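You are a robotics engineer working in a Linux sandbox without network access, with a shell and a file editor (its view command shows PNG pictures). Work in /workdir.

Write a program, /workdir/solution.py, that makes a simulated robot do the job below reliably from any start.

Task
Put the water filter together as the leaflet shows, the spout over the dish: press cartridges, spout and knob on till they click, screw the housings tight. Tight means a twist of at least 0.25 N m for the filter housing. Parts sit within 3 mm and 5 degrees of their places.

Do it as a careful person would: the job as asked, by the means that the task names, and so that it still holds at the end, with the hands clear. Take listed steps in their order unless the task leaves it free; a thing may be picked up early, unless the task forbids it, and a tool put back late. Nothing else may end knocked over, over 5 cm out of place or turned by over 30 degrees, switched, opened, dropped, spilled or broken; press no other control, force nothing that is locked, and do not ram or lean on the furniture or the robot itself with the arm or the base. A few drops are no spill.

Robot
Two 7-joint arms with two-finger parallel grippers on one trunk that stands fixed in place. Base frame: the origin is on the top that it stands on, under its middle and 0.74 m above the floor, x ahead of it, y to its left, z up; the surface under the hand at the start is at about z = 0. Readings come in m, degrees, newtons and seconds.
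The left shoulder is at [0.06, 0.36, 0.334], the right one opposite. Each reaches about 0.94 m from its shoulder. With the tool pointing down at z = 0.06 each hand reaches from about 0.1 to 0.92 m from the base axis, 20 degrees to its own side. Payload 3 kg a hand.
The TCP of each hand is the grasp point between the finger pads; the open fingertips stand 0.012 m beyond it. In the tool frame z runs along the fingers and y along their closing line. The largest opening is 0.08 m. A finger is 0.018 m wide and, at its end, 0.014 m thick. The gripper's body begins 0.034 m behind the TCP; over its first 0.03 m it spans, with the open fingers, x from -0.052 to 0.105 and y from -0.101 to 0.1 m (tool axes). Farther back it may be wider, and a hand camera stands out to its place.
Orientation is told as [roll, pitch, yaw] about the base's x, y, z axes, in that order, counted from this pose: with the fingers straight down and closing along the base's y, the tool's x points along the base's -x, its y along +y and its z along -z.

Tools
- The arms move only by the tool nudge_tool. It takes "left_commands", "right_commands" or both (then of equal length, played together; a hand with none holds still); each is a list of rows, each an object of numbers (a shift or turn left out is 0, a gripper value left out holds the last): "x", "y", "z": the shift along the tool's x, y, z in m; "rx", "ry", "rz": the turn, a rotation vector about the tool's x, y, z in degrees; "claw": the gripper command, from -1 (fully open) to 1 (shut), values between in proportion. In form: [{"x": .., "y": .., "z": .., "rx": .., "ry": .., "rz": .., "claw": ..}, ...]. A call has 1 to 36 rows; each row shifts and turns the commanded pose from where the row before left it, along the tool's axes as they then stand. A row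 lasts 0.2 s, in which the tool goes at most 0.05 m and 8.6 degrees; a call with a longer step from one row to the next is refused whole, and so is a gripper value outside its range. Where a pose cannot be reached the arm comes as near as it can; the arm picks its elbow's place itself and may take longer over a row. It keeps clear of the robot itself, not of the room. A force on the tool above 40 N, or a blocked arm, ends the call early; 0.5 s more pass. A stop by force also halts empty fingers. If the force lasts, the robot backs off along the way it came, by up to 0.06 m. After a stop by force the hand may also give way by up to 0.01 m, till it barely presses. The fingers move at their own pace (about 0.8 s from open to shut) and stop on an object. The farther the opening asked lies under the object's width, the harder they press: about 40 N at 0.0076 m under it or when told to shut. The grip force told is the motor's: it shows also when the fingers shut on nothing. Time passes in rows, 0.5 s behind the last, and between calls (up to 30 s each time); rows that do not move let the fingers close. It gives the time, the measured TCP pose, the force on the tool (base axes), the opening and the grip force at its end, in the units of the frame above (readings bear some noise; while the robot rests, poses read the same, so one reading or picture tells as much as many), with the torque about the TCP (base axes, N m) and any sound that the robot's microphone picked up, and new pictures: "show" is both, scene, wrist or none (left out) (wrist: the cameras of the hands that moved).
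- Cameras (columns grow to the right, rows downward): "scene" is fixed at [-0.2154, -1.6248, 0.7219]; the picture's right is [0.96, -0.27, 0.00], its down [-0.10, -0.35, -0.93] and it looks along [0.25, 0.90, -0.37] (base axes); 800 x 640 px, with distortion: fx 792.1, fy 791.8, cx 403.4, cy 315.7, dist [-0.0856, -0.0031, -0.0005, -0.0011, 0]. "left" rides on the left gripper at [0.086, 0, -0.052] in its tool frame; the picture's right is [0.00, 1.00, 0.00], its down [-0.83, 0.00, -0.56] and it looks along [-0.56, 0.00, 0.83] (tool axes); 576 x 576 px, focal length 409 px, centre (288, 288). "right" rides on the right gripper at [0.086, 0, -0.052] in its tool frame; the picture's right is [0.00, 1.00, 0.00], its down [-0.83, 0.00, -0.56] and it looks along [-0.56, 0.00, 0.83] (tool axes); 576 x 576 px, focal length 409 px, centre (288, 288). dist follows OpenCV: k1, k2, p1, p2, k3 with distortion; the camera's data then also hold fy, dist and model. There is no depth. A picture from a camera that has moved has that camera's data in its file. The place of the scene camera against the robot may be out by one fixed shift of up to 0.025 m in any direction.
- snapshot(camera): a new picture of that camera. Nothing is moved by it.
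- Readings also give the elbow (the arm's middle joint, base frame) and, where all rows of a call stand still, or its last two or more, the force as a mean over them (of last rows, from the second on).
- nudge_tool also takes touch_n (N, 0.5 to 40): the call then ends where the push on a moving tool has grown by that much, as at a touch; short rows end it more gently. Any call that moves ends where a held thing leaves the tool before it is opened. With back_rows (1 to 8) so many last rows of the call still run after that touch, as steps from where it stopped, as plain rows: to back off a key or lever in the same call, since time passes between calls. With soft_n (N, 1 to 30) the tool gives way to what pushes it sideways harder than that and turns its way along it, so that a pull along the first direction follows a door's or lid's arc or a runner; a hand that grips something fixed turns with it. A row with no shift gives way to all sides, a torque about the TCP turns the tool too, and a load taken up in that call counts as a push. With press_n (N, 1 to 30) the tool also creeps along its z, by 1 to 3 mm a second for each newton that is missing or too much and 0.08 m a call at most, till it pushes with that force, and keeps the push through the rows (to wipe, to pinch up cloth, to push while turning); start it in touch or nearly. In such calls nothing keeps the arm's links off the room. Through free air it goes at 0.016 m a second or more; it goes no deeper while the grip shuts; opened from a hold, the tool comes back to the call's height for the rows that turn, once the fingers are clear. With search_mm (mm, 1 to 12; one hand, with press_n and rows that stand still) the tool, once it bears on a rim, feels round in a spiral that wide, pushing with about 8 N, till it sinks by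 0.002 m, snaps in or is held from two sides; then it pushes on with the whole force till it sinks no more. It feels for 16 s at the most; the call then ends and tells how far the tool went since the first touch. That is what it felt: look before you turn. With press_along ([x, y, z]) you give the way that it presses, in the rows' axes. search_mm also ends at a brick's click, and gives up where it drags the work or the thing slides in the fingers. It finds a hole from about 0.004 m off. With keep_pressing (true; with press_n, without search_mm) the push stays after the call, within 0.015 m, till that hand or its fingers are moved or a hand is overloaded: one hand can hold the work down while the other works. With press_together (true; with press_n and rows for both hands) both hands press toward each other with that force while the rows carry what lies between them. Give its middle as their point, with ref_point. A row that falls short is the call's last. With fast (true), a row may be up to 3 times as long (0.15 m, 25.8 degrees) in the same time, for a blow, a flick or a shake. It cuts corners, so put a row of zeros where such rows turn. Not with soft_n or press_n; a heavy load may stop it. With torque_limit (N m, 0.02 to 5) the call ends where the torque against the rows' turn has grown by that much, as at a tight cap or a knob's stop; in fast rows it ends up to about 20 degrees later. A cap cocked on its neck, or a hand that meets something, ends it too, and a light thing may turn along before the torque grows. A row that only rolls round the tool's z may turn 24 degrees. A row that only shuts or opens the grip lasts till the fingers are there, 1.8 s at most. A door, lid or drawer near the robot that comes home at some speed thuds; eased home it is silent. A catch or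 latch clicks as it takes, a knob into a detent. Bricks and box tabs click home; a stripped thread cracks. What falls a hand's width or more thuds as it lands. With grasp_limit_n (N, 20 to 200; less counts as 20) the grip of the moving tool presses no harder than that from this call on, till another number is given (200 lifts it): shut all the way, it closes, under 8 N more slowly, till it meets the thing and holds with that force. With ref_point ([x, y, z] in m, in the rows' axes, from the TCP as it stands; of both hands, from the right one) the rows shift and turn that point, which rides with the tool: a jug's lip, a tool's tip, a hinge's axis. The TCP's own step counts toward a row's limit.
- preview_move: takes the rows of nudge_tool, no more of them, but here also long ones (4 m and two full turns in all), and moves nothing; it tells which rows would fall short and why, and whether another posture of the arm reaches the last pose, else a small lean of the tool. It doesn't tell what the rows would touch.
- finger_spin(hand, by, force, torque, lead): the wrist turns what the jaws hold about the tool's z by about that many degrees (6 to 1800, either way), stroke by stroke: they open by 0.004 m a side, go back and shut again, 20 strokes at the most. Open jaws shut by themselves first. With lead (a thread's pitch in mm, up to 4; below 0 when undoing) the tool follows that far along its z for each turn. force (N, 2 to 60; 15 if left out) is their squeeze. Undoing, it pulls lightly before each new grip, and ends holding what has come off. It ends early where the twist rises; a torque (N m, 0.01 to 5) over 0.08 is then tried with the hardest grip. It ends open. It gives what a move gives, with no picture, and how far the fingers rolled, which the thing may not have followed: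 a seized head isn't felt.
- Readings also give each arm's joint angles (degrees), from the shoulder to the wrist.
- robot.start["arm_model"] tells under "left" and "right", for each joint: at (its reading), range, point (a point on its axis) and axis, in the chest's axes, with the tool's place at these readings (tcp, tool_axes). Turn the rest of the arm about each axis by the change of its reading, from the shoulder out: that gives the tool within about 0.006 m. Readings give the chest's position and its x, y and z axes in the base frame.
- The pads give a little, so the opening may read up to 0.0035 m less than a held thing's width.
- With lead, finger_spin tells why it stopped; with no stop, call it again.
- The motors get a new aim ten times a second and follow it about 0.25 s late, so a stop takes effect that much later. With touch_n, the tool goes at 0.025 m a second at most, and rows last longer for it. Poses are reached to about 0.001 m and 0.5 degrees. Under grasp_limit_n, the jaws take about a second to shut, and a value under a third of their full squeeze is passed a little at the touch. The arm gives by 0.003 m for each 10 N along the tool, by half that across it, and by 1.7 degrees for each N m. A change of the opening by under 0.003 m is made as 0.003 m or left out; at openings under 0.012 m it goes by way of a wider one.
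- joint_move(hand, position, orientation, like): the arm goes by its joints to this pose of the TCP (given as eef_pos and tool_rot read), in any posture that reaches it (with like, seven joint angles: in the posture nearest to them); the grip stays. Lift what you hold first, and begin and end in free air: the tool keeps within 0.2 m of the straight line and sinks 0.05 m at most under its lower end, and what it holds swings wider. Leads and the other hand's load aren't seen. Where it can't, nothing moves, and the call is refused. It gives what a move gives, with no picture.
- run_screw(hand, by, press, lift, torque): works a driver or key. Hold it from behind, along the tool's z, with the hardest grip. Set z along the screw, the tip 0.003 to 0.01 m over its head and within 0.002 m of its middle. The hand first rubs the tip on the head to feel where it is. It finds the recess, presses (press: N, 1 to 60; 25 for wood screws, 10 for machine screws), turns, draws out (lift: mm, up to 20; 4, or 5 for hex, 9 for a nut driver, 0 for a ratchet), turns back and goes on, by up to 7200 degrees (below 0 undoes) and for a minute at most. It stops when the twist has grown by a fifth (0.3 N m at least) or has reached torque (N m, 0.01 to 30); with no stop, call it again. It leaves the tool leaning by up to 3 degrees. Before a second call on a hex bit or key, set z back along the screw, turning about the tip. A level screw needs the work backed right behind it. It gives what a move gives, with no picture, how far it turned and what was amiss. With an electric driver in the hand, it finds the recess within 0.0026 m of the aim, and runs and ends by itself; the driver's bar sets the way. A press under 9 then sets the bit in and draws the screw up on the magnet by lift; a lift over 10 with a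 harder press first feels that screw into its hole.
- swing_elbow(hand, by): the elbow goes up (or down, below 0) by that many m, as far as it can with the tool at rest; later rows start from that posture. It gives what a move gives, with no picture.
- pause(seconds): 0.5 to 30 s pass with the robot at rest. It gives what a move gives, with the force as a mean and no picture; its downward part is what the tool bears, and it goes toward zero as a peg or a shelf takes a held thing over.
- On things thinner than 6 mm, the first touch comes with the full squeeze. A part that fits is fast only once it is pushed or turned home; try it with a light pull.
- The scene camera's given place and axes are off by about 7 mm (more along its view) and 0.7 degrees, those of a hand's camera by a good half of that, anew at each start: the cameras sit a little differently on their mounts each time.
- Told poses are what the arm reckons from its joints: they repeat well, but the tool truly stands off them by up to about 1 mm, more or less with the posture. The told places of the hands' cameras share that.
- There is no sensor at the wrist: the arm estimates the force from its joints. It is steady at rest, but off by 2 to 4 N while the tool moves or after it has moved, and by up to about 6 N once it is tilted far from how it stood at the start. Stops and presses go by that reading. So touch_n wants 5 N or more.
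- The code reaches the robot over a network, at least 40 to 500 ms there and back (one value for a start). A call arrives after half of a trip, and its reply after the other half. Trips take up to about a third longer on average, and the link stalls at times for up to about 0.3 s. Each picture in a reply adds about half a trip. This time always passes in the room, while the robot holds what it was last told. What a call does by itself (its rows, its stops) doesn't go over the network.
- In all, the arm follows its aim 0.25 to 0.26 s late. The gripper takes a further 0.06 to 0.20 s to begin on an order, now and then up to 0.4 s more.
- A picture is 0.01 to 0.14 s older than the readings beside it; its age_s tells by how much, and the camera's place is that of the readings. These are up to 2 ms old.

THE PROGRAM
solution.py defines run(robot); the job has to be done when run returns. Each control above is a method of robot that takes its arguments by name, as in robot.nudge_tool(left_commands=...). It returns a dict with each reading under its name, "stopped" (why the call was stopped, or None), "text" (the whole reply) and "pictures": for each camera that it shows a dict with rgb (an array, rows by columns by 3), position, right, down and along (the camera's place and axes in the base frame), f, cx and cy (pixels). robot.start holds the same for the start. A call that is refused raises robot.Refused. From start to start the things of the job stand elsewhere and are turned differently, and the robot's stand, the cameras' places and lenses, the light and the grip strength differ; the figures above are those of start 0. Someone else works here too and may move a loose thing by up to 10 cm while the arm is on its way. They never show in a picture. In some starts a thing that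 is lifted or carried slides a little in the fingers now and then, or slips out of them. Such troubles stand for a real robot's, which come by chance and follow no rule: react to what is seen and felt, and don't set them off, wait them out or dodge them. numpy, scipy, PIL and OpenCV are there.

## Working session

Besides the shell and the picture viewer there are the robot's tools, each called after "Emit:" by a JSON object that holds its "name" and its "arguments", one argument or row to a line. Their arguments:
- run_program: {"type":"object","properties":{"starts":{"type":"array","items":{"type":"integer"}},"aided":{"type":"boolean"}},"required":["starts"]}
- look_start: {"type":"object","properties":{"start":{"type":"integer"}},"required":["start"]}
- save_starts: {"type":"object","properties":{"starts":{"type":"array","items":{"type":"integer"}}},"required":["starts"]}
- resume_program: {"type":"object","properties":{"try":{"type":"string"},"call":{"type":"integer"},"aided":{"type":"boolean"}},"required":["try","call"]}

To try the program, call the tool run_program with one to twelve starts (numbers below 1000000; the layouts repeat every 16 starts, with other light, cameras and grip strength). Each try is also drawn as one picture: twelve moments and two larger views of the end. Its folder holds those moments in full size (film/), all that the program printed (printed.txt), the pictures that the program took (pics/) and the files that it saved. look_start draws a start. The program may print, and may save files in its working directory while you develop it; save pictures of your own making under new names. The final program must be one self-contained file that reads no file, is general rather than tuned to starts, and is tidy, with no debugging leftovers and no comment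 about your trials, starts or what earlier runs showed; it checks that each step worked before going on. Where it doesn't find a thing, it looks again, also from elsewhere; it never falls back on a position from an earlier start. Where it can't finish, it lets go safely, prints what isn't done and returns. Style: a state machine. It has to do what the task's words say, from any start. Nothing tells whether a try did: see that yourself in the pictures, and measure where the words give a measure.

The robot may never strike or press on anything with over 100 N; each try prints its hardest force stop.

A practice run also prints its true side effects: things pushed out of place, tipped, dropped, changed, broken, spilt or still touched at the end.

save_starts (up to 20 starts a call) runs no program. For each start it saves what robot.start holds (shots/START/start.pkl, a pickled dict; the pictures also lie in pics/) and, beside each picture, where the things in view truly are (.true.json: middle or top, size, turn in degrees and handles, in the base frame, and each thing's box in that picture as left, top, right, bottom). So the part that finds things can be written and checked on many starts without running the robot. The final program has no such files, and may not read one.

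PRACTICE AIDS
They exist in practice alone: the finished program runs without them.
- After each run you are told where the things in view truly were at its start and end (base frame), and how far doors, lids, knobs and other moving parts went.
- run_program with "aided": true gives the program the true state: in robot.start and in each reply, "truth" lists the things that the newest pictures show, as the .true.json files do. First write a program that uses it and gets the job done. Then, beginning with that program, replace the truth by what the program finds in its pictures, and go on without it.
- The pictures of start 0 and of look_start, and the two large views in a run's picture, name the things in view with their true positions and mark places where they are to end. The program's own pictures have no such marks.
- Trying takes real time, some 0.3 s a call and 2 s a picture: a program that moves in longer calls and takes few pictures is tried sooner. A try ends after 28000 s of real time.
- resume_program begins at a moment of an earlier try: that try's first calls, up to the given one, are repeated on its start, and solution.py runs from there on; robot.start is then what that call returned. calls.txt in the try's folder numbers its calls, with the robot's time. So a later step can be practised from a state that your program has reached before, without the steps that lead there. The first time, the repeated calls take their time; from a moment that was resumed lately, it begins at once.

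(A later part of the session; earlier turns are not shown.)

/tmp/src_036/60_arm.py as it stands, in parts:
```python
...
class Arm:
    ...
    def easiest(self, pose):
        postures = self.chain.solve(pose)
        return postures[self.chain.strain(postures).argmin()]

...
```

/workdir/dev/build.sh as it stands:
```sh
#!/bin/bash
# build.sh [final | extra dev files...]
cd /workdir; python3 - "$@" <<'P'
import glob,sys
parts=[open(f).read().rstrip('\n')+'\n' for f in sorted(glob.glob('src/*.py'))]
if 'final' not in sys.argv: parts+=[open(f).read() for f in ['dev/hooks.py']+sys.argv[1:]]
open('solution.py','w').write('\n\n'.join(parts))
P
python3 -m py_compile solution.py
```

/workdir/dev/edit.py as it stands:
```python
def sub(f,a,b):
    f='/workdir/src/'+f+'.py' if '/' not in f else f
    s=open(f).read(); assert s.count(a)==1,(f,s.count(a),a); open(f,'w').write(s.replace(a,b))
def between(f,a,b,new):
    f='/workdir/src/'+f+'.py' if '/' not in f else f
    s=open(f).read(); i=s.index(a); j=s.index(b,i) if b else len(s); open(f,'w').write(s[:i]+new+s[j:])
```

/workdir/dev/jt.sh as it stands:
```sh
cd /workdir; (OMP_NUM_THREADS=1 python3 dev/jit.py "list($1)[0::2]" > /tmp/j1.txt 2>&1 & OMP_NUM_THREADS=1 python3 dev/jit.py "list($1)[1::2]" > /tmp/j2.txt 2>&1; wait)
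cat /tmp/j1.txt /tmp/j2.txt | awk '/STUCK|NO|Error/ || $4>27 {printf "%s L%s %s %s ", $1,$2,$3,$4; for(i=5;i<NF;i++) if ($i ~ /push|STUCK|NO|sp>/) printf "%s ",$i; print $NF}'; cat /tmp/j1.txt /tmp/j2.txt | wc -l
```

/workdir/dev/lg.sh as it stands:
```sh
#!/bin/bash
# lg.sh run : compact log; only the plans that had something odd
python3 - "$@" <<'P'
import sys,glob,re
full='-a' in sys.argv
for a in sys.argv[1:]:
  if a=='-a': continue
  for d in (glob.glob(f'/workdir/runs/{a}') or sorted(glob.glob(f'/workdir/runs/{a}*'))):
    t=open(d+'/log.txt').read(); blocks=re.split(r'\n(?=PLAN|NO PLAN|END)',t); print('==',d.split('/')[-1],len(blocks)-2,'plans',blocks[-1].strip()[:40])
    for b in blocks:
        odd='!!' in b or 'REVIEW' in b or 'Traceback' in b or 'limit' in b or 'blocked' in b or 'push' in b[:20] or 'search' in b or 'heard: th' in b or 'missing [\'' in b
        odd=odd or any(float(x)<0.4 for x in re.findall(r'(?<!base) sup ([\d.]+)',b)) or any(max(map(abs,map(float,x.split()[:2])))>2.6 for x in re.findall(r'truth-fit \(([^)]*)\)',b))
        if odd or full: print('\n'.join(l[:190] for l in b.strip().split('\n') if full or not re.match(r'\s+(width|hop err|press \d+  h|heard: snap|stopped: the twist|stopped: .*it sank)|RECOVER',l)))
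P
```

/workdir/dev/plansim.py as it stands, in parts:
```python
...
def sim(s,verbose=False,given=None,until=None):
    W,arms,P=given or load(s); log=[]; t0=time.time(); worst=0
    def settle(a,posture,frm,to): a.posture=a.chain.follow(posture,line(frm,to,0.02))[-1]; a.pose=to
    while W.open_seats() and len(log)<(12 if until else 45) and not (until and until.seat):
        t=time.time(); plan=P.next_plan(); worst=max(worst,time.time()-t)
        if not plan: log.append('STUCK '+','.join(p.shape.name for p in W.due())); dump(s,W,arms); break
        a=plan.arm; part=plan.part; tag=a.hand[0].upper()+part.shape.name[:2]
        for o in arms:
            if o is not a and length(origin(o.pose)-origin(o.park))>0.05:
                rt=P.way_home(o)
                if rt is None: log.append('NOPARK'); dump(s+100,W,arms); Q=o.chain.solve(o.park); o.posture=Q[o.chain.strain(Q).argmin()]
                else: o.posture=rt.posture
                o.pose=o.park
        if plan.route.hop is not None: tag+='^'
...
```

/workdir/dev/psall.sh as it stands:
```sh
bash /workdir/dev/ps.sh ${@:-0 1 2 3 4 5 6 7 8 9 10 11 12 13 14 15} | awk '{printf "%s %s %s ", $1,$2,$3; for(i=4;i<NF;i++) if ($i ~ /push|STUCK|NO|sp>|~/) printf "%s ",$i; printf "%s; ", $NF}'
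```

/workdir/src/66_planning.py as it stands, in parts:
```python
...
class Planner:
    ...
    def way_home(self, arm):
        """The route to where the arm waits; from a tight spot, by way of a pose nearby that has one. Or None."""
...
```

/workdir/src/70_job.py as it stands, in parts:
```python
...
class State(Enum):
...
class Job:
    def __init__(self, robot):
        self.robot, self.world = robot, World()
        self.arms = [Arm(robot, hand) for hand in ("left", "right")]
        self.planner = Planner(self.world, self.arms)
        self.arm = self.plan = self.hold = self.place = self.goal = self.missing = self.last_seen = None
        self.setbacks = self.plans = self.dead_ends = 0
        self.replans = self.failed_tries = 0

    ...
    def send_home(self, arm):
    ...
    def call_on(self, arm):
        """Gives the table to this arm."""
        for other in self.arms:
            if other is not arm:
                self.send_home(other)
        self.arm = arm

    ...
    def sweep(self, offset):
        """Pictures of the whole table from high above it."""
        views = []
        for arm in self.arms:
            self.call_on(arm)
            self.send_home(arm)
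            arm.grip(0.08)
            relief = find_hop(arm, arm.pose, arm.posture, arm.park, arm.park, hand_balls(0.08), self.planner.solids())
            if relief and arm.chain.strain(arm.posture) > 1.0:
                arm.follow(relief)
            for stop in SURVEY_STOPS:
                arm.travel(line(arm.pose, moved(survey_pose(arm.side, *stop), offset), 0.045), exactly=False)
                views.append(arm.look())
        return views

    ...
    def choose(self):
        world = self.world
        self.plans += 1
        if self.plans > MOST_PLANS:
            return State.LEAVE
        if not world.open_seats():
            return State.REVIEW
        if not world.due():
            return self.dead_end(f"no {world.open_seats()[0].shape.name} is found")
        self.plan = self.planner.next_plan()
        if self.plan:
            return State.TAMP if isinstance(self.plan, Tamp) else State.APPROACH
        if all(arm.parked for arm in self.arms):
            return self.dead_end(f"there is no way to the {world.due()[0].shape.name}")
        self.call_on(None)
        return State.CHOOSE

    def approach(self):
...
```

```bash
cd /workdir; python3 - <<'E'
import sys; sys.path.insert(0,'dev')
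from edit import *
sub('70_job',"""        self.call_on(None)
        return State.CHOOSE
""","""        for arm in self.arms:
            self.send_home(arm)
        return State.CHOOSE
""")
sub('70_job',"""        self.arm = self.plan = self.hold = self.place = self.goal = self.missing = self.last_seen = None
""","""        self.arm = self.arms[0]
        self.plan = self.hold = self.place = self.goal = self.missing = self.last_seen = None
""")
sub('/workdir/dev/plansim.py',"""        if not plan: log.append('STUCK '""","""        if not plan and not all(a.parked for a in arms):
            log.append('HOME')
            for o in arms:
                if not o.parked:
                    rt=P.way_home(o)
                    if rt is None: log.append('NOPARK'); o.posture=o.easiest(o.park)
                    else: o.posture=rt.posture
                    o.pose=o.park
            continue
        if not plan: log.append('STUCK '""")
E
sed -i 's/push|STUCK|NO|/push|STUCK|HOME|NO|/' dev/psall.sh dev/jt.sh; cat dev/jit.py; OMP_NUM_THREADS=1 python3 dev/plansim.py 13 -v
```

```text
# jit.py "seeds" : whole layouts with perception-size jitter
import sys; sys.path.insert(0,'/workdir/dev')
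from plansim import *
def case(seed):
    rng=np.random.default_rng(seed); s=16+seed%16; W,arms,P=load(s)
    for t in W.things[1:]:
        c=t.middle*[1,1,0]; t.put(shift(*(c+np.r_[rng.normal(0,0.0015,2),0]))@turn(2,rng.normal(0,1.2 if t in W.parts else 0.4))@shift(*-c)@t.pose)
        if t.shape in [RING,KNOB,DISH] and upright(t.pose): t.put(t.pose@turn(2,rng.uniform(0,360)))
    return s,W,arms,P
if __name__=='__main__':
    for seed in eval(sys.argv[1]):
        s,W,arms,P=case(seed); print(seed,end=' '); sim(s,given=(W,arms,P))
        if W.open_seats(): dump(1000+seed,W,arms)
Rse! grip [0.    0.026 0.016] tilt 0 cost 0.0 open 0.027 to [0.42 0.1  0.05] route 1.2 0.5 top 0.10 q [  38.   25.   17. -121.  -12.  144. -177.]
Rse! grip [0.    0.026 0.016] tilt 0 cost 0.0 open 0.027 to [0.42 0.19 0.05] route 1.3 0.7 top 0.16 q [  76.   33.  -22. -109.   18.  138.   44.]
Rse! grip [0.    0.026 0.016] tilt 0 cost 0.0 open 0.027 to [0.42 0.27 0.05] route 0.6 0.6 top 0.16 q [ 65.  48.  -9. -80.   8. 127. -21.]
Rho^>aside grip [-0.002  0.     0.082] tilt 75 cost 0.5 open 0.078 to [0.18 0.06 0.03] route 2.3 0.7 top 0.16 q [  14.   13.   47. -157.   24.  168. -100.]
Lbl>aside grip [-0.002  0.     0.055] tilt 105 cost 0.9 open 0.056 to [0.58 0.63 0.02] route 0.3 0.7 top 0.16 q [  18.   31.    8. -117.  -31.  141.  -54.]
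Lbl^| grip [-0.002  0.     0.069] tilt 48 cost 0.0 open 0.056 to [0.57 0.57 0.  ] route 2.2 0.8 top 0.16 q [ 36.  56. -12. -69.  -5.  78. 161.]
Lbl! grip [0.    0.    0.052] tilt 0 cost 0.0 open 0.056 to [0.42 0.19 0.03] route 0.8 0.6 top 0.16 q [   1.   -2.  -28. -157.   -2.  155.   66.]
Lwh~| grip [-0.002  0.     0.069] tilt 90 cost 0.6 open 0.056 to [0.57 0.47 0.  ] route 0.6 5.4 top 0.43 q [ 35.  86. -10. -37. -38.  44. -40.]
Lwh! grip [0.    0.    0.052] tilt 0 cost 0.0 open 0.056 to [0.42 0.27 0.03] route 0.6 1.0 top 0.16 q [  33.   -9.  -51. -162.  -16.  155.  -48.]
Lgr>aside grip [-0.002  0.     0.016] tilt 132 cost 1.6 open 0.056 to [0.59 0.55 0.02] route 0.7 0.7 top 0.16 q [  45.   42.  -15. -104.  -28.  117.  -39.]
Lgr^| grip [-0.002  0.     0.055] tilt 60 cost 0.6 open 0.056 to [0.57 0.49 0.  ] route 2.6 0.7 top 0.16 q [ 12.  52.  26. -88. -52.  77. -19.]
Lgr! grip [0.    0.    0.052] tilt 0 cost 0.0 open 0.056 to [0.42 0.1  0.03] route 0.7 0.8 top 0.16 q [ -58.    5.   22. -149.   -4.  153.  -63.]
Lho| grip [-0.002  0.     0.082] tilt 48 cost 0.0 open 0.078 to [0.57 0.47 0.  ] route 1.0 2.7 top 0.24 q [-111.  -60.  124.  -94.   14.   95.  128.]
Lho! grip [0.    0.    0.092] tilt 0 cost 0.0 open 0.077 to [0.42 0.27 0.04] route 1.2 1.2 top 0.24 q [ -58.  -21.   49. -160.   27.  143.   42.]
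Lho| grip [-0.002  0.     0.082] tilt 48 cost 0.0 open 0.078 to [0.21 0.03 0.  ] route 0.8 0.9 top 0.12 q [ -71.   13.   27. -143.  -49.  112.  160.]
Lho! grip [0.    0.    0.092] tilt 0 cost 0.0 open 0.077 to [0.42 0.1  0.04] route 1.0 0.8 top 0.24 q [ -59.   -3.   23. -148.    2.  145.  112.]
Lho| grip [-0.002  0.     0.082] tilt 48 cost 0.0 open 0.078 to [0.43 0.51 0.  ] route 0.9 0.4 top 0.12 q [  15.   28.   20. -118.  -27.   96.  171.]
Lho! grip [0.    0.    0.092] tilt 0 cost 0.0 open 0.077 to [0.42 0.19 0.04] route 0.7 0.9 top 0.33 q [  -8.  -10.  -19. -156.   -6.  146.   53.]
Ldi! grip [0.    0.    0.024] tilt 10 cost 0.3 open 0.078 to [0.39 0.03 0.02] route 0.7 1.9 top 0.16 q [ -44.   13.   -2. -144.   27.  157. -101.]
Lsp>aside grip [-0.    -0.004  0.02 ] tilt 70 cost 1.2 open 0.035 to [ 0.27 -0.03  0.01] route 1.1 0.6 top 0.08 q [ -49.   21.  -20. -139.   53.  141.   34.]
Lsp| grip [-0.    -0.009  0.105] tilt 70 cost 0.7 open 0.030 to [ 0.23 -0.07  0.  ] route 0.4 0.7 top 0.16 q [-30.  48. -23. -94. -22.  80. 148.]
Lsp! grip [-0.002  0.     0.125] tilt 0 cost 0.0 open 0.030 to [0.44 0.03 0.03] route 0.8 0.6 top 0.19 q [ -22.    4.  -19. -135.    2.  138.  138.]
Lkn! grip [0.    0.    0.019] tilt 10 cost 0.3 open 0.051 to [ 0.43 -0.03  0.03] route 0.7 0.7 top 0.16 q [ -22.   27.  -25. -120.   15.  134.  168.]
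13 57s/22 24 Rse! Rse! Rse! Rho^>aside Lbl>aside Lbl^| Lbl! Lwh~| HOME Lwh! Lgr>aside Lgr^| Lgr! Lho| Lho! Lho| Lho! Lho| Lho! Ldi! Lsp>aside Lsp| Lsp! Lkn!
```

```bash
cd /workdir; bash dev/build.sh; awk 'length>120{print FILENAME": "FNR": "length}' src/*.py; time bash dev/jt.sh "range(200,216)"
```

```text
16
real	5m54.505s
user	10m57.695s
sys	0m0.568s
```

Emit:
{"name": "run_program", "arguments": {
  "starts": [138],
  "aided": true
}}

```text
start 138: the program ran to its end; ended at 1566 s after 681 calls; force stops 0; side effects: none; picture: runs/040_start138/film.png
truly, at the start (base frame, m): seal ring middle [0.198, 0.112, 0.004], turned -96.0 degrees; seal ring middle [0.128, -0.118, 0.004], turned -31.0 degrees; seal ring middle [0.202, 0.021, 0.004], turned 180.0 degrees; drip dish middle [0.496, -0.134, 0.01], turned 124.0 degrees; sediment cartridge middle [0.201, 0.349, 0.017], turned -107.0 degrees; filter housing middle [0.256, 0.212, 0.028], turned 7.0 degrees; carbon cartridge middle [0.337, 0.308, 0.017], turned -100.0 degrees; filter housing middle [0.517, 0.234, 0.028], turned 94.0 degrees; mineral cartridge middle [0.303, 0.064, 0.017], turned -55.0 degrees; filter housing middle [0.097, 0.181, 0.028], turned 5.0 degrees; spout middle [0.219, -0.106, 0.009], turned 49.0 degrees; tap knob middle [0.508, 0.025, 0.013], turned 164.0 degrees; leaflet middle [0.669, -0.005, 0.133], turned -91.0 degrees; spout rest middle [0.4, -0.25, 0.014], turned -90.0 degrees
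truly, at the end (base frame, m): seal ring middle [0.417, 0.085, 0.034], turned -97.0 degrees; seal ring middle [0.418, 0.17, 0.034], turned -17.0 degrees; seal ring middle [0.417, 0.0, 0.034], turned -180.0 degrees; drip dish middle [0.39, -0.071, 0.032], turned 154.0 degrees; filter housing middle [0.418, 0.0, 0.087], turned 121.0 degrees; filter housing middle [0.418, 0.17, 0.087], turned 178.0 degrees; filter housing middle [0.418, 0.085, 0.087], turned -170.0 degrees; spout middle [0.421, -0.072, 0.105], turned -90.0 degrees; tap knob middle [0.43, -0.128, 0.043], turned 149.0 degrees
setbacks 3 open 0
```

```bash
cd /workdir; bash dev/lg.sh 040_start138 | cut -c1-170 | head -70
```

```text
== 040_start138 26 plans END clock 1566 real 1727
PLAN 324s push right white cartridge at [0.201 0.349 0.017] [0.015 0.049 0.   ] [-0.64  0.19 -0.74]
   v33 appro d(-0.0 1.0 0.0) turn 0 sup 0.95 truth-fit (-0.0 -1.3 -0.1)
   orient white 0.00
   feel off (0.3 -0.3 -0.3)
LOOK_AGAIN
   preview 1 of 8 right hand would fall short: row 8 (row 8: the arm is stretched; short by 0.015 m and 0.0 degrees; no clear posture reaches the last pose from here; it 
!! Setback: the way is out of reach
   (v35 in look_again)
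   feel off (-0.1 0.0 0.0)
SURVEY
   preview 2 of 8 right hand would fall short: row 8 (row 8: the arm is stretched; short by 0.015 m and 0.0 degrees; no clear posture reaches the last pose from here; it 
!! Setback: the way is out of reach
   (v36 in survey)
   feel off (0.1 0.0 0.0)
SURVEY
   orient housi 0.93
   v37 seatfit survey white d(-0.7 1.0 -1.1) turn 0.6 s 0.39
   v37 seatfit survey white d(-0.2 -2.2 -3.5) turn 1.3 s 0.37
   v37 seatfit survey white d(-0.0 -1.2 -1.2) turn 1.3 s 0.35
   v37 seatfit survey white d(1.7 -1.5 0.4) turn 3.0 s 0.35
   v37 seatfit survey white d(1.5 -0.1 2.0) turn 1.2 s 0.38
   v37 seatfit survey white d(-0.1 -0.8 2.1) turn 1.0 s 0.39
   orient white 0.01
   v37 seatfit survey black d(-1.9 2.0 8.0) turn 0.8 s 0.36
   v37 seatfit survey dish d(-0.6 0.5 1.2) turn 1.5 s 0.51
SURVEYED ['white', 'black', 'green'] missing [] base (409.8 30.0 -0.0) ['(0.0 -1.5 -1.1)', '(-0.1 -3.0 0.4)']
PLAN 573s left green cartridge at [0.51  0.413 0.017] grip z69 tilt 60 -> up
   v61 appro d(0.4 -0.4 -0.0) turn 0 sup 0.80 truth-fit (0.4 1.8 -0.1)
   v62 fit green d(-2.3 -0.2 0.7) rot[0 0 0] sup 0.39 truth-fit (-1.8 0.0 2.6)
   feel off (0.3 0.6 4.0)
   v63 check d(-0.4 -0.6 -0.0) turn 0 sup 0.75 truth-fit (-0.6 -0.4 0.5)
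PLAN 1299s right dish at [ 0.495 -0.134  0.01 ] grip z24 tilt 10 -> seat
   v100 appro d(1.6 0.7 0.0) turn 0 sup 0.98 truth-fit (-0.8 -0.3 -0.0)
   orient dish 0.00
   v101 fit dish d(-0.1 0.1 -0.3) rot[-1 -1  0] sup 0.91 truth-fit (-0.8 -1.0 -0.2)
   v101 fit dish d(0.7 -0.2 -0.5) rot[0 0 0] sup 0.66 truth-fit (-3.9 1.0 -0.2)
   v101 fit base d(0.8 0.7 -0.0) rot[0 0 0] sup 0.92 
   feel off (0.7 0.7 2.9)
   v102 check d(0.9 1.3 0.5) turn 0 sup 0.94 truth-fit (0.3 -0.3 -0.5)
PLAN 1428s left knob at [0.508 0.025 0.013] grip z19 tilt 32 -> seat
   v109 appro d(0.1 -0.7 0.0) turn 0 sup 0.87 truth-fit (0.0 0.5 -0.0)
   v110 fit knob d(-1.4 -0.7 0.7) rot[ 0 -2  0] sup 0.64 truth-fit (-0.2 1.5 1.7)
   feel off (0.1 -0.6 2.0)
   v111 seatfit check knob d(0.3 -1.0 -0.3) turn 0.6 s 1.00
   v112 seatfit review knob d(-0.4 -0.8 2.0) turn 0.2 s 0.68
   v112 seatfit review dish d(2.0 1.8 -1.3) turn 0.7 s 0.73
!! Setback: the dish has left its seat
   (v115 in review)
LOOK_AGAIN
   v116 seatfit look_again dish d(0.2 0.1 0.1) turn 2.1 s 0.70
   v120 seatfit review knob d(0.4 0.1 0.8) turn 0.1 s 0.81
   v120 seatfit review dish d(0.9 0.4 -1.5) turn 0.9 s 0.91
   v120 seatfit review spout d(0.3 0.2 0.0) turn 0.1 s 0.63
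   v120 seatfit review spout d(0.1 -0.2 0.5) turn 0.5 s 0.47
   v120 seatfit review spout d(0.1 -0.2 0.8) turn 0.3 s 0.44
   v120 seatfit review spout d(0.1 -0.2 0.8) turn 0.9 s 0.44
   v120 seatfit review spout d(0.1 -0.1 0.7) turn 1.6 s 0.48
   v120 seatfit review spout d(0.2 -0.1 0.8) turn 0.3 s 0.47
   v120 seatfit review spout d(0.1 -0.1 0.2) turn 1.1 s 0.42
   v120 seatfit review spout d(0.3 -0.0 0.4) turn 0.9 s 0.46
   v120 seatfit review spout d(0.1 -0.2 0.3) turn 0.6 s 0.44
   v120 seatfit review spout d(0.1 -0.1 0.3) turn 0.9 s 0.40
   v120 seatfit review spout d(0.2 -0.1 0.3) turn 0.3 s 0.42
   v120 seatfit review spout d(0.2 -0.1 0.4) turn 1.2 s 0.42
   v120 seatfit review spout d(0.1 -0.1 0.3) turn 1.4 s 0.43
   v120 seatfit review spout d(0.1 -0.1 0.9) turn 0.3 s 0.43
   v120 seatfit review spout d(0.2 -0.1 0.2) turn 0.7 s 0.44
   v120 seatfit review spout d(0.1 -0.2 -0.3) turn 1.0 s 0.47
   v120 seatfit review spout d(0.1 0.0 0.6) turn 0.4 s 0.48
```

Emit:
{"name": "run_program", "arguments": {
  "starts": [140,141,142,143,144,145,146,147,148,149,150,151],
  "aided": true
}}

```text
start 140: the program ran to its end; ended at 1405 s after 566 calls; force stops 0; side effects: none; picture: runs/041_start140/film.png
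truly, at the start (base frame, m): seal ring middle [0.293, -0.167, 0.004], turned 147.0 degrees; seal ring middle [0.515, -0.125, 0.004], turned -162.0 degrees; seal ring middle [0.513, -0.265, 0.004], turned 6.0 degrees; drip dish middle [0.195, -0.278, 0.01], turned -122.0 degrees; sediment cartridge middle [0.228, 0.224, 0.017], turned -21.0 degrees; filter housing middle [0.587, 0.253, 0.028], turned -45.0 degrees; carbon cartridge middle [0.195, -0.033, 0.017], turned 178.0 degrees; filter housing middle [0.205, 0.297, 0.028], turned -91.0 degrees; mineral cartridge middle [0.291, 0.079, 0.017], turned 68.0 degrees; filter housing middle [0.405, 0.241, 0.028], turned -147.0 degrees; spout middle [0.49, -0.133, 0.075], turned 162.0 degrees; tap knob middle [0.188, -0.101, 0.013], turned 96.0 degrees; leaflet middle [0.669, -0.06, 0.133], turned -90.0 degrees; spout rest middle [0.4, -0.35, 0.014], turned -90.0 degrees
truly, at the end (base frame, m): seal ring middle [0.418, -0.1, 0.034], turned -168.0 degrees; seal ring middle [0.418, 0.07, 0.034], turned -163.0 degrees; seal ring middle [0.419, -0.015, 0.034], turned 3.0 degrees; drip dish middle [0.389, -0.172, 0.032], turned 159.0 degrees; filter housing middle [0.418, -0.015, 0.087], turned 178.0 degrees; filter housing middle [0.418, -0.1, 0.087], turned 115.0 degrees; filter housing middle [0.418, 0.07, 0.087], turned 162.0 degrees; spout middle [0.421, -0.172, 0.105], turned -91.0 degrees; tap knob middle [0.43, -0.228, 0.043], turned 80.0 degrees
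setbacks 2 open 0

start 141: the program ran to its end; ended at 1342 s after 545 calls; force stops 0; side effects: none; picture: runs/041_start141/film.png
truly, at the start (base frame, m): seal ring middle [0.507, 0.211, 0.004], turned -77.0 degrees; seal ring middle [0.297, 0.099, 0.004], turned 76.0 degrees; sediment cartridge middle [0.555, 0.42, 0.017], turned 142.0 degrees; filter housing middle [0.432, 0.523, 0.028], turned 95.0 degrees; carbon cartridge middle [0.386, 0.407, 0.017], turned -136.0 degrees; filter housing middle [0.268, 0.349, 0.028], turned 136.0 degrees; mineral cartridge middle [0.199, 0.471, 0.017], turned -137.0 degrees; filter housing middle [0.289, 0.215, 0.028], turned 82.0 degrees; spout middle [0.479, -0.229, 0.015], turned -124.0 degrees; tap knob middle [0.546, -0.135, 0.013], turned -99.0 degrees; leaflet middle [0.669, 0.14, 0.133], turned -90.0 degrees; spout rest middle [0.47, -0.179, 0.014], turned -90.0 degrees
truly, at the end (base frame, m): seal ring middle [0.419, 0.185, 0.034], turned -71.0 degrees; seal ring middle [0.418, 0.269, 0.034], turned -90.0 degrees; seal ring middle [0.418, 0.1, 0.034], turned 81.0 degrees; drip dish middle [0.388, 0.029, 0.032], turned -92.0 degrees; filter housing middle [0.418, 0.185, 0.087], turned -107.0 degrees; filter housing middle [0.418, 0.1, 0.087], turned -156.0 degrees; filter housing middle [0.418, 0.27, 0.087], turned -107.0 degrees; spout middle [0.421, 0.028, 0.105], turned -89.0 degrees; tap knob middle [0.43, -0.028, 0.043], turned -145.0 degrees
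setbacks 0 open 0

start 142: the program ran to its end; ended at 1568 s after 577 calls; force stops 0; side effects: none; picture: runs/041_start142/film.png
truly, at the start (base frame, m): seal ring middle [0.187, 0.276, 0.004], turned 7.0 degrees; seal ring middle [0.21, -0.338, 0.004], turned -98.0 degrees; seal ring middle [0.315, 0.009, 0.004], turned -175.0 degrees; drip dish middle [0.421, -0.495, 0.01], turned -106.0 degrees; sediment cartridge middle [0.382, 0.325, 0.017], turned 67.0 degrees; filter housing middle [0.185, -0.068, 0.028], turned 7.0 degrees; carbon cartridge middle [0.173, 0.039, 0.017], turned -134.0 degrees; filter housing middle [0.303, 0.196, 0.028], turned -27.0 degrees; mineral cartridge middle [0.324, 0.101, 0.017], turned 64.0 degrees; filter housing middle [0.52, 0.139, 0.028], turned 160.0 degrees; spout middle [0.179, -0.192, 0.009], turned 69.0 degrees; tap knob middle [0.274, -0.072, 0.013], turned 140.0 degrees; leaflet middle [0.586, -0.154, 0.133], turned -97.0 degrees; spout rest middle [0.4, -0.35, 0.014], turned -90.0 degrees
truly, at the end (base frame, m): seal ring middle [0.418, 0.071, 0.034], turned 3.0 degrees; seal ring middle [0.418, -0.099, 0.034], turned -98.0 degrees; seal ring middle [0.417, -0.015, 0.034], turned -177.0 degrees; drip dish middle [0.389, -0.171, 0.032], turned -132.0 degrees; filter housing middle [0.418, -0.015, 0.087], turned -165.0 degrees; filter housing middle [0.418, -0.1, 0.087], turned -116.0 degrees; filter housing middle [0.418, 0.07, 0.087], turned 88.0 degrees; spout middle [0.421, -0.172, 0.105], turned -89.0 degrees; tap knob middle [0.43, -0.228, 0.043], turned 36.0 degrees
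setbacks 0 open 0

start 143: the program ran to its end; ended at 1802 s after 805 calls; force stops 1, the hardest at 40 N; side effects: none; picture: runs/041_start143/film.png
truly, at the start (base frame, m): seal ring middle [0.3, -0.075, 0.004], turned -16.0 degrees; seal ring middle [0.217, 0.167, 0.004], turned 130.0 degrees; seal ring middle [0.238, -0.329, 0.004], turned -137.0 degrees; drip dish middle [0.33, -0.47, 0.01], turned 25.0 degrees; sediment cartridge middle [0.299, 0.055, 0.017], turned -76.0 degrees; filter housing middle [0.304, 0.282, 0.028], turned -177.0 degrees; carbon cartridge middle [0.545, 0.37, 0.017], turned -66.0 degrees; mineral cartridge middle [0.162, 0.028, 0.017], turned -88.0 degrees; filter housing middle [0.428, 0.283, 0.028], turned 120.0 degrees; spout middle [0.313, -0.147, 0.015], turned -95.0 degrees; tap knob middle [0.504, -0.132, 0.013], turned 19.0 degrees; leaflet middle [0.655, -0.027, 0.133], turned -87.0 degrees; spout rest middle [0.4, -0.35, 0.014], turned -90.0 degrees
truly, at the end (base frame, m): seal ring middle [0.418, -0.016, 0.034], turned -11.0 degrees; seal ring middle [0.418, 0.07, 0.034], turned 125.0 degrees; seal ring middle [0.418, -0.099, 0.034], turned -133.0 degrees; drip dish middle [0.389, -0.173, 0.032], turned -19.0 degrees; filter housing middle [0.418, -0.015, 0.087], turned -151.0 degrees; filter housing middle [0.418, -0.1, 0.087], turned -153.0 degrees; filter housing middle [0.418, 0.07, 0.087], turned -120.0 degrees; spout middle [0.421, -0.172, 0.105], turned -90.0 degrees; tap knob middle [0.43, -0.228, 0.043], turned 135.0 degrees; tea basket middle [0.3, 0.85, 0.031], turned -90.0 degrees
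setbacks 7 open 0

start 144: the program ran to its end; ended at 1365 s after 611 calls; force stops 1, the hardest at 40 N; side effects: none; picture: runs/041_start144/film.png
truly, at the start (base frame, m): seal ring middle [0.104, -0.149, 0.004], turned -34.0 degrees; seal ring middle [0.192, -0.5, 0.004], turned -36.0 degrees; seal ring middle [0.212, -0.297, 0.004], turned -8.0 degrees; drip dish middle [0.302, -0.499, 0.01], turned -41.0 degrees; sediment cartridge middle [0.461, 0.128, 0.017], turned -101.0 degrees; filter housing middle [0.082, 0.22, 0.028], turned -9.0 degrees; carbon cartridge middle [0.325, 0.126, 0.017], turned 12.0 degrees; filter housing middle [0.142, 0.055, 0.028], turned -158.0 degrees; mineral cartridge middle [0.327, 0.322, 0.017], turned 171.0 degrees; filter housing middle [0.504, 0.273, 0.028], turned -45.0 degrees; spout middle [0.419, -0.09, 0.075], turned -102.0 degrees; tap knob middle [0.267, -0.135, 0.013], turned 117.0 degrees; leaflet middle [0.619, -0.11, 0.133], turned -90.0 degrees; spout rest middle [0.35, -0.4, 0.014], turned -90.0 degrees
truly, at the end (base frame, m): seal ring middle [0.367, -0.065, 0.034], turned 158.0 degrees; seal ring middle [0.367, 0.02, 0.034], turned -36.0 degrees; seal ring middle [0.368, -0.15, 0.034], turned 26.0 degrees; drip dish middle [0.339, -0.222, 0.032], turned -85.0 degrees; filter housing middle [0.368, -0.15, 0.087], turned -174.0 degrees; filter housing middle [0.368, 0.02, 0.087], turned -109.0 degrees; filter housing middle [0.368, -0.065, 0.087], turned 104.0 degrees; spout middle [0.371, -0.222, 0.105], turned -89.0 degrees; tap knob middle [0.38, -0.278, 0.043], turned -91.0 degrees
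setbacks 1 open 0

start 145: the program ran to its end; ended at 1193 s after 520 calls; force stops 0; side effects: none; picture: runs/041_start145/film.png
truly, at the start (base frame, m): seal ring middle [0.292, 0.124, 0.004], turned 83.0 degrees; seal ring middle [0.121, 0.112, 0.004], turned 1.0 degrees; seal ring middle [0.157, 0.012, 0.004], turned -34.0 degrees; drip dish middle [0.188, -0.243, 0.01], turned -17.0 degrees; sediment cartridge middle [0.362, 0.441, 0.017], turned -44.0 degrees; filter housing middle [0.54, 0.433, 0.028], turned 37.0 degrees; carbon cartridge middle [0.532, 0.186, 0.017], turned 49.0 degrees; filter housing middle [0.231, 0.337, 0.028], turned -122.0 degrees; mineral cartridge middle [0.513, 0.118, 0.017], turned -173.0 degrees; filter housing middle [0.407, 0.317, 0.028], turned 147.0 degrees; spout middle [0.441, -0.259, 0.016], turned 103.0 degrees; tap knob middle [0.274, 0.018, 0.013], turned 118.0 degrees; leaflet middle [0.669, 0.04, 0.133], turned -90.0 degrees; spout rest middle [0.342, -0.31, 0.014], turned -77.0 degrees
truly, at the end (base frame, m): seal ring middle [0.418, 0.085, 0.034], turned 86.0 degrees; seal ring middle [0.418, 0.17, 0.034], turned 0.0 degrees; seal ring middle [0.418, -0.001, 0.034], turned -33.0 degrees; drip dish middle [0.388, -0.072, 0.032], turned -75.0 degrees; filter housing middle [0.418, 0.0, 0.087], turned -138.0 degrees; filter housing middle [0.418, 0.085, 0.087], turned 177.0 degrees; filter housing middle [0.418, 0.17, 0.087], turned -125.0 degrees; spout middle [0.421, -0.072, 0.105], turned -90.0 degrees; tap knob middle [0.43, -0.128, 0.043], turned 14.0 degrees
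setbacks 0 open 0

start 146: the program ran to its end; ended at 1367 s after 589 calls; force stops 0; side effects: none; picture: runs/041_start146/film.png
truly, at the start (base frame, m): seal ring middle [0.295, 0.059, 0.004], turned -179.0 degrees; seal ring middle [0.207, 0.16, 0.004], turned -176.0 degrees; seal ring middle [0.285, -0.042, 0.004], turned 69.0 degrees; drip dish middle [0.227, -0.223, 0.01], turned 39.0 degrees; sediment cartridge middle [0.393, 0.419, 0.017], turned -68.0 degrees; filter housing middle [0.344, 0.264, 0.028], turned 43.0 degrees; carbon cartridge middle [0.492, 0.195, 0.017], turned 86.0 degrees; filter housing middle [0.192, 0.27, 0.028], turned 107.0 degrees; mineral cartridge middle [0.499, 0.04, 0.017], turned 158.0 degrees; filter housing middle [0.596, 0.344, 0.028], turned 89.0 degrees; spout middle [0.36, -0.396, 0.009], turned 144.0 degrees; tap knob middle [0.594, -0.237, 0.013], turned -81.0 degrees; spout rest middle [0.406, -0.293, 0.014], turned -91.0 degrees
truly, at the end (base frame, m): seal ring middle [0.418, 0.085, 0.034], turned -178.0 degrees; seal ring middle [0.418, 0.17, 0.034], turned -176.0 degrees; seal ring middle [0.417, 0.001, 0.034], turned 66.0 degrees; drip dish middle [0.389, -0.071, 0.032], turned 56.0 degrees; filter housing middle [0.418, 0.0, 0.087], turned -121.0 degrees; filter housing middle [0.418, 0.085, 0.087], turned -120.0 degrees; filter housing middle [0.418, 0.17, 0.087], turned 175.0 degrees; spout middle [0.421, -0.072, 0.105], turned -89.0 degrees; tap knob middle [0.43, -0.128, 0.043], turned -22.0 degrees
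setbacks 0 open 0

start 147: the program ran to its end; ended at 1349 s after 602 calls; force stops 0; side effects: none; picture: runs/041_start147/film.png
truly, at the start (base frame, m): seal ring middle [0.505, -0.182, 0.004], turned 110.0 degrees; seal ring middle [0.128, 0.105, 0.004], turned -111.0 degrees; seal ring middle [0.181, -0.096, 0.004], turned -127.0 degrees; drip dish middle [0.297, -0.396, 0.01], turned -145.0 degrees; sediment cartridge middle [0.161, -0.001, 0.017], turned -155.0 degrees; filter housing middle [0.34, 0.287, 0.028], turned 91.0 degrees; carbon cartridge middle [0.299, 0.125, 0.017], turned -32.0 degrees; filter housing middle [0.439, 0.203, 0.028], turned -131.0 degrees; mineral cartridge middle [0.31, -0.03, 0.017], turned -127.0 degrees; filter housing middle [0.217, 0.305, 0.028], turned 61.0 degrees; spout middle [0.301, -0.184, 0.009], turned 98.0 degrees; leaflet middle [0.674, -0.083, 0.133], turned -91.0 degrees; spout rest middle [0.4, -0.35, 0.014], turned -90.0 degrees
truly, at the end (base frame, m): seal ring middle [0.417, -0.1, 0.034], turned 111.0 degrees; seal ring middle [0.418, 0.069, 0.034], turned -112.0 degrees; seal ring middle [0.418, -0.014, 0.034], turned -126.0 degrees; drip dish middle [0.39, -0.172, 0.032], turned 156.0 degrees; filter housing middle [0.418, -0.015, 0.087], turned -154.0 degrees; filter housing middle [0.418, 0.07, 0.087], turned 163.0 degrees; filter housing middle [0.418, -0.1, 0.087], turned -167.0 degrees; spout middle [0.421, -0.172, 0.105], turned -91.0 degrees; tap knob middle [0.43, -0.228, 0.043], turned -135.0 degrees
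setbacks 2 open 0

start 148: the program ran to its end; ended at 1479 s after 676 calls; force stops 0; side effects: none; picture: runs/041_start148/film.png
truly, at the start (base frame, m): seal ring middle [0.455, 0.068, 0.004], turned 106.0 degrees; seal ring middle [0.185, 0.001, 0.004], turned -14.0 degrees; seal ring middle [0.076, -0.098, 0.004], turned -83.0 degrees; drip dish middle [0.197, -0.262, 0.01], turned -144.0 degrees; sediment cartridge middle [0.054, 0.145, 0.017], turned 159.0 degrees; filter housing middle [0.508, 0.282, 0.028], turned -11.0 degrees; carbon cartridge middle [0.368, 0.273, 0.017], turned 86.0 degrees; filter housing middle [0.242, 0.378, 0.028], turned -42.0 degrees; mineral cartridge middle [0.215, 0.109, 0.017], turned -15.0 degrees; filter housing middle [0.254, 0.257, 0.028], turned 151.0 degrees; spout middle [0.071, -0.201, 0.009], turned -19.0 degrees; tap knob middle [0.259, -0.061, 0.013], turned 118.0 degrees; leaflet middle [0.621, -0.026, 0.133], turned -88.0 degrees
truly, at the end (base frame, m): seal ring middle [0.368, 0.034, 0.034], turned 112.0 degrees; seal ring middle [0.367, -0.049, 0.034], turned -20.0 degrees; seal ring middle [0.367, 0.12, 0.034], turned -83.0 degrees; drip dish middle [0.339, -0.123, 0.032], turned 96.0 degrees; filter housing middle [0.368, 0.12, 0.087], turned -106.0 degrees; filter housing middle [0.368, -0.05, 0.087], turned -23.0 degrees; filter housing middle [0.368, 0.035, 0.087], turned -125.0 degrees; spout middle [0.371, -0.122, 0.105], turned -90.0 degrees; tap knob middle [0.38, -0.178, 0.043], turned -108.0 degrees
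setbacks 2 open 0

start 149: the program ran to its end; ended at 1669 s after 730 calls; force stops 9, the hardest at 44 N; side effects: none; picture: runs/041_start149/film.png
truly, at the start (base frame, m): seal ring middle [0.498, 0.157, 0.004], turned -51.0 degrees; seal ring middle [0.294, 0.161, 0.004], turned -117.0 degrees; seal ring middle [0.175, 0.141, 0.004], turned -146.0 degrees; drip dish middle [0.137, -0.074, 0.01], turned -70.0 degrees; sediment cartridge middle [0.28, 0.314, 0.017], turned -104.0 degrees; filter housing middle [0.599, 0.479, 0.028], turned -50.0 degrees; carbon cartridge middle [0.375, 0.545, 0.017], turned -100.0 degrees; filter housing middle [0.214, 0.435, 0.028], turned 31.0 degrees; mineral cartridge middle [0.19, 0.315, 0.017], turned -125.0 degrees; filter housing middle [0.489, 0.37, 0.028], turned 6.0 degrees; spout middle [0.231, -0.092, 0.009], turned -104.0 degrees; tap knob middle [0.523, 0.042, 0.013], turned 17.0 degrees; leaflet middle [0.669, 0.14, 0.133], turned -90.0 degrees; spout rest middle [0.4, -0.15, 0.014], turned -90.0 degrees
truly, at the end (base frame, m): seal ring middle [0.418, 0.184, 0.034], turned -45.0 degrees; seal ring middle [0.418, 0.1, 0.034], turned -118.0 degrees; seal ring middle [0.419, 0.27, 0.034], turned -153.0 degrees; drip dish middle [0.389, 0.027, 0.032], turned -113.0 degrees; filter housing middle [0.418, 0.185, 0.087], turned 126.0 degrees; filter housing middle [0.418, 0.1, 0.087], turned -131.0 degrees; filter housing middle [0.418, 0.27, 0.087], turned -137.0 degrees; spout middle [0.421, 0.028, 0.105], turned -89.0 degrees; tap knob middle [0.43, -0.028, 0.043], turned -103.0 degrees
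setbacks 6 open 0

start 150: the program ran to its end; ended at 1660 s after 657 calls; force stops 3, the hardest at 40 N; side effects: none; picture: runs/041_start150/film.png
truly, at the start (base frame, m): seal ring middle [0.323, -0.049, 0.004], turned 76.0 degrees; seal ring middle [0.514, 0.056, 0.004], turned -74.0 degrees; seal ring middle [0.313, -0.148, 0.004], turned -108.0 degrees; drip dish middle [0.208, -0.142, 0.01], turned 104.0 degrees; sediment cartridge middle [0.282, 0.064, 0.017], turned 86.0 degrees; filter housing middle [0.155, 0.123, 0.027], turned 84.0 degrees; carbon cartridge middle [0.307, 0.316, 0.017], turned -10.0 degrees; filter housing middle [0.145, 0.221, 0.028], turned 31.0 degrees; mineral cartridge middle [0.365, 0.202, 0.017], turned 17.0 degrees; filter housing middle [0.514, 0.202, 0.028], turned -5.0 degrees; spout middle [0.52, -0.15, 0.009], turned 99.0 degrees; tap knob middle [0.333, -0.26, 0.013], turned 35.0 degrees; leaflet middle [0.669, -0.06, 0.133], turned -90.0 degrees; spout rest middle [0.4, -0.35, 0.014], turned -90.0 degrees
truly, at the end (base frame, m): seal ring middle [0.417, -0.015, 0.034], turned 71.0 degrees; seal ring middle [0.418, 0.07, 0.034], turned -72.0 degrees; seal ring middle [0.418, -0.1, 0.034], turned -105.0 degrees; drip dish middle [0.39, -0.172, 0.032], turned 60.0 degrees; filter housing middle [0.418, -0.015, 0.087], turned 74.0 degrees; filter housing middle [0.418, -0.1, 0.087], turned -173.0 degrees; filter housing middle [0.418, 0.07, 0.087], turned -138.0 degrees; spout middle [0.421, -0.172, 0.105], turned -90.0 degrees; tap knob middle [0.43, -0.228, 0.043], turned 156.0 degrees
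setbacks 5 open 0

start 151: the program ran to its end; ended at 1513 s after 611 calls; force stops 0; side effects: none; picture: runs/041_start151/film.png
truly, at the start (base frame, m): seal ring middle [0.508, -0.093, 0.004], turned 140.0 degrees; seal ring middle [0.257, -0.168, 0.004], turned -98.0 degrees; sediment cartridge middle [0.34, 0.233, 0.017], turned -30.0 degrees; filter housing middle [0.309, 0.042, 0.028], turned -111.0 degrees; carbon cartridge middle [0.408, 0.355, 0.017], turned -97.0 degrees; filter housing middle [0.279, 0.385, 0.028], turned -48.0 degrees; mineral cartridge middle [0.194, 0.213, 0.017], turned -155.0 degrees; filter housing middle [0.466, 0.187, 0.028], turned 145.0 degrees; spout middle [0.464, -0.286, 0.014], turned 108.0 degrees; tap knob middle [0.33, -0.118, 0.013], turned -88.0 degrees; leaflet middle [0.677, 0.007, 0.133], turned -90.0 degrees; spout rest middle [0.4, -0.35, 0.014], turned -90.0 degrees
truly, at the end (base frame, m): seal ring middle [0.418, -0.1, 0.034], turned 144.0 degrees; seal ring middle [0.418, -0.015, 0.034], turned -96.0 degrees; seal ring middle [0.418, 0.071, 0.034], turned 91.0 degrees; drip dish middle [0.389, -0.171, 0.032], turned -60.0 degrees; filter housing middle [0.418, -0.015, 0.087], turned 164.0 degrees; filter housing middle [0.418, -0.1, 0.087], turned 139.0 degrees; filter housing middle [0.418, 0.07, 0.087], turned -137.0 degrees; spout middle [0.421, -0.172, 0.105], turned -90.0 degrees; tap knob middle [0.43, -0.228, 0.043], turned 47.0 degrees
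setbacks 2 open 0
```

```bash
cd /workdir; mkdir -p keep/src_041; cp src/*.py keep/src_041/; for s in 140 143 144 147 148 149 150 151; do echo "== $s"; grep -E '!!|stopped: (?!the twist)|heard: (thud|pop)|force' runs/041_start$s/log.txt | cut -c1-170; done
```

```text
== 140
!! Setback: the black cartridge isn't where it was
!! Setback: the dish isn't on its seat
== 143
!! Setback: stopped in row 8 (right hand): the held thing left the tool; the commanded pose is now the measured one
!! Setback: stopped in row 10 (right hand): the held thing left the tool; the commanded pose is now the measured one
!! Setback: stopped in row 25 (left hand): the held thing left the tool; the commanded pose is now the measured one
!! Setback: stopped in row 21 (left hand): the held thing left the tool; the commanded pose is now the measured one
   stopped: stopped in row 6 (left hand): the force on the tool passed its limit at 40 N (the readings are from after the stop); the commanded pose is now the measured on
!! Setback: the green cartridge doesn't click
!! Setback: stopped in row 18 (right hand): the arm was blocked (arm near the robot's body); the commanded pose is now the measured one
!! Setback: the housing isn't where it was
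== 144
!! Setback: the black cartridge isn't where it was
   stopped: stopped in row 3 (right hand): the force on the tool passed its limit at 40 N (the readings are from after the stop); the commanded pose is now the measured o
!! hop off 8.0
== 147
!! Setback: the place isn't free
!! Setback: the housing isn't where it was
== 148
!! hop off 6.0
!! Setback: stopped in row 7 (right hand): the held thing left the tool; the commanded pose is now the measured one
   heard: thud
!! Setback: stopped in row 7 (left hand): the held thing left the tool; the commanded pose is now the measured one
== 149
!! hop off 11.0
!! Setback: the way is out of reach
   stopped: stopped in row 16 (right hand): the force on the tool passed its limit at 42 N (the readings are from after the stop); the commanded pose is now the measured 
   stopped: stopped in row 13 (right hand): the force on the tool passed its limit at 43 N (the readings are from after the stop); the commanded pose is now the measured 
   stopped: stopped in row 7 (right hand): the force on the tool passed its limit at 44 N (the readings are from after the stop); the commanded pose is now the measured o
!! Setback: the white cartridge doesn't click
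   stopped: stopped in row 16 (right hand): the force on the tool passed its limit at 41 N (the readings are from after the stop); the commanded pose is now the measured 
   stopped: stopped in row 13 (right hand): the force on the tool passed its limit at 42 N (the readings are from after the stop); the commanded pose is now the measured 
   stopped: stopped in row 8 (right hand): the force on the tool passed its limit at 44 N (the readings are from after the stop); the commanded pose is now the measured o
!! Setback: the white cartridge doesn't click
   stopped: stopped in row 15 (right hand): the force on the tool passed its limit at 41 N (the readings are from after the stop); the commanded pose is now the measured 
   stopped: stopped in row 15 (right hand): the force on the tool passed its limit at 44 N (the readings are from after the stop); the commanded pose is now the measured 
   stopped: stopped in row 9 (right hand): the force on the tool passed its limit at 43 N (the readings are from after the stop); the commanded pose is now the measured o
!! Setback: the white cartridge doesn't click
!! Setback: the black cartridge isn't where it was
!! Setback: the housing doesn't screw down
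== 150
   stopped: stopped in row 3 (left hand): the force on the tool passed its limit at 40 N (the readings are from after the stop); the commanded pose is now the measured on
!! Setback: the fingers met something
!! Setback: the spout doesn't click
!! Setback: the spout doesn't click
   stopped: stopped in row 1 (left hand): the force on the tool passed its limit at 40 N (the readings are from after the stop); the commanded pose is now the measured on
!! Setback: the spout doesn't click
!! Setback: the spout isn't where it was put
   stopped: stopped in row 4 (left hand): the force on the tool passed its limit at 40 N (the readings are from after the stop); the commanded pose is now the measured on
== 151
!! Setback: the seal ring isn't in the fingers
!! Setback: the fingers met somethinggrep: warning: ? at start of expression
grep: warning: ? at start of expression
grep: warning: ? at start of expression
grep: warning: ? at start of expression
grep: warning: ? at start of expression
grep: warning: ? at start of expression
grep: warning: ? at start of expression
grep: warning: ? at start of expression
```

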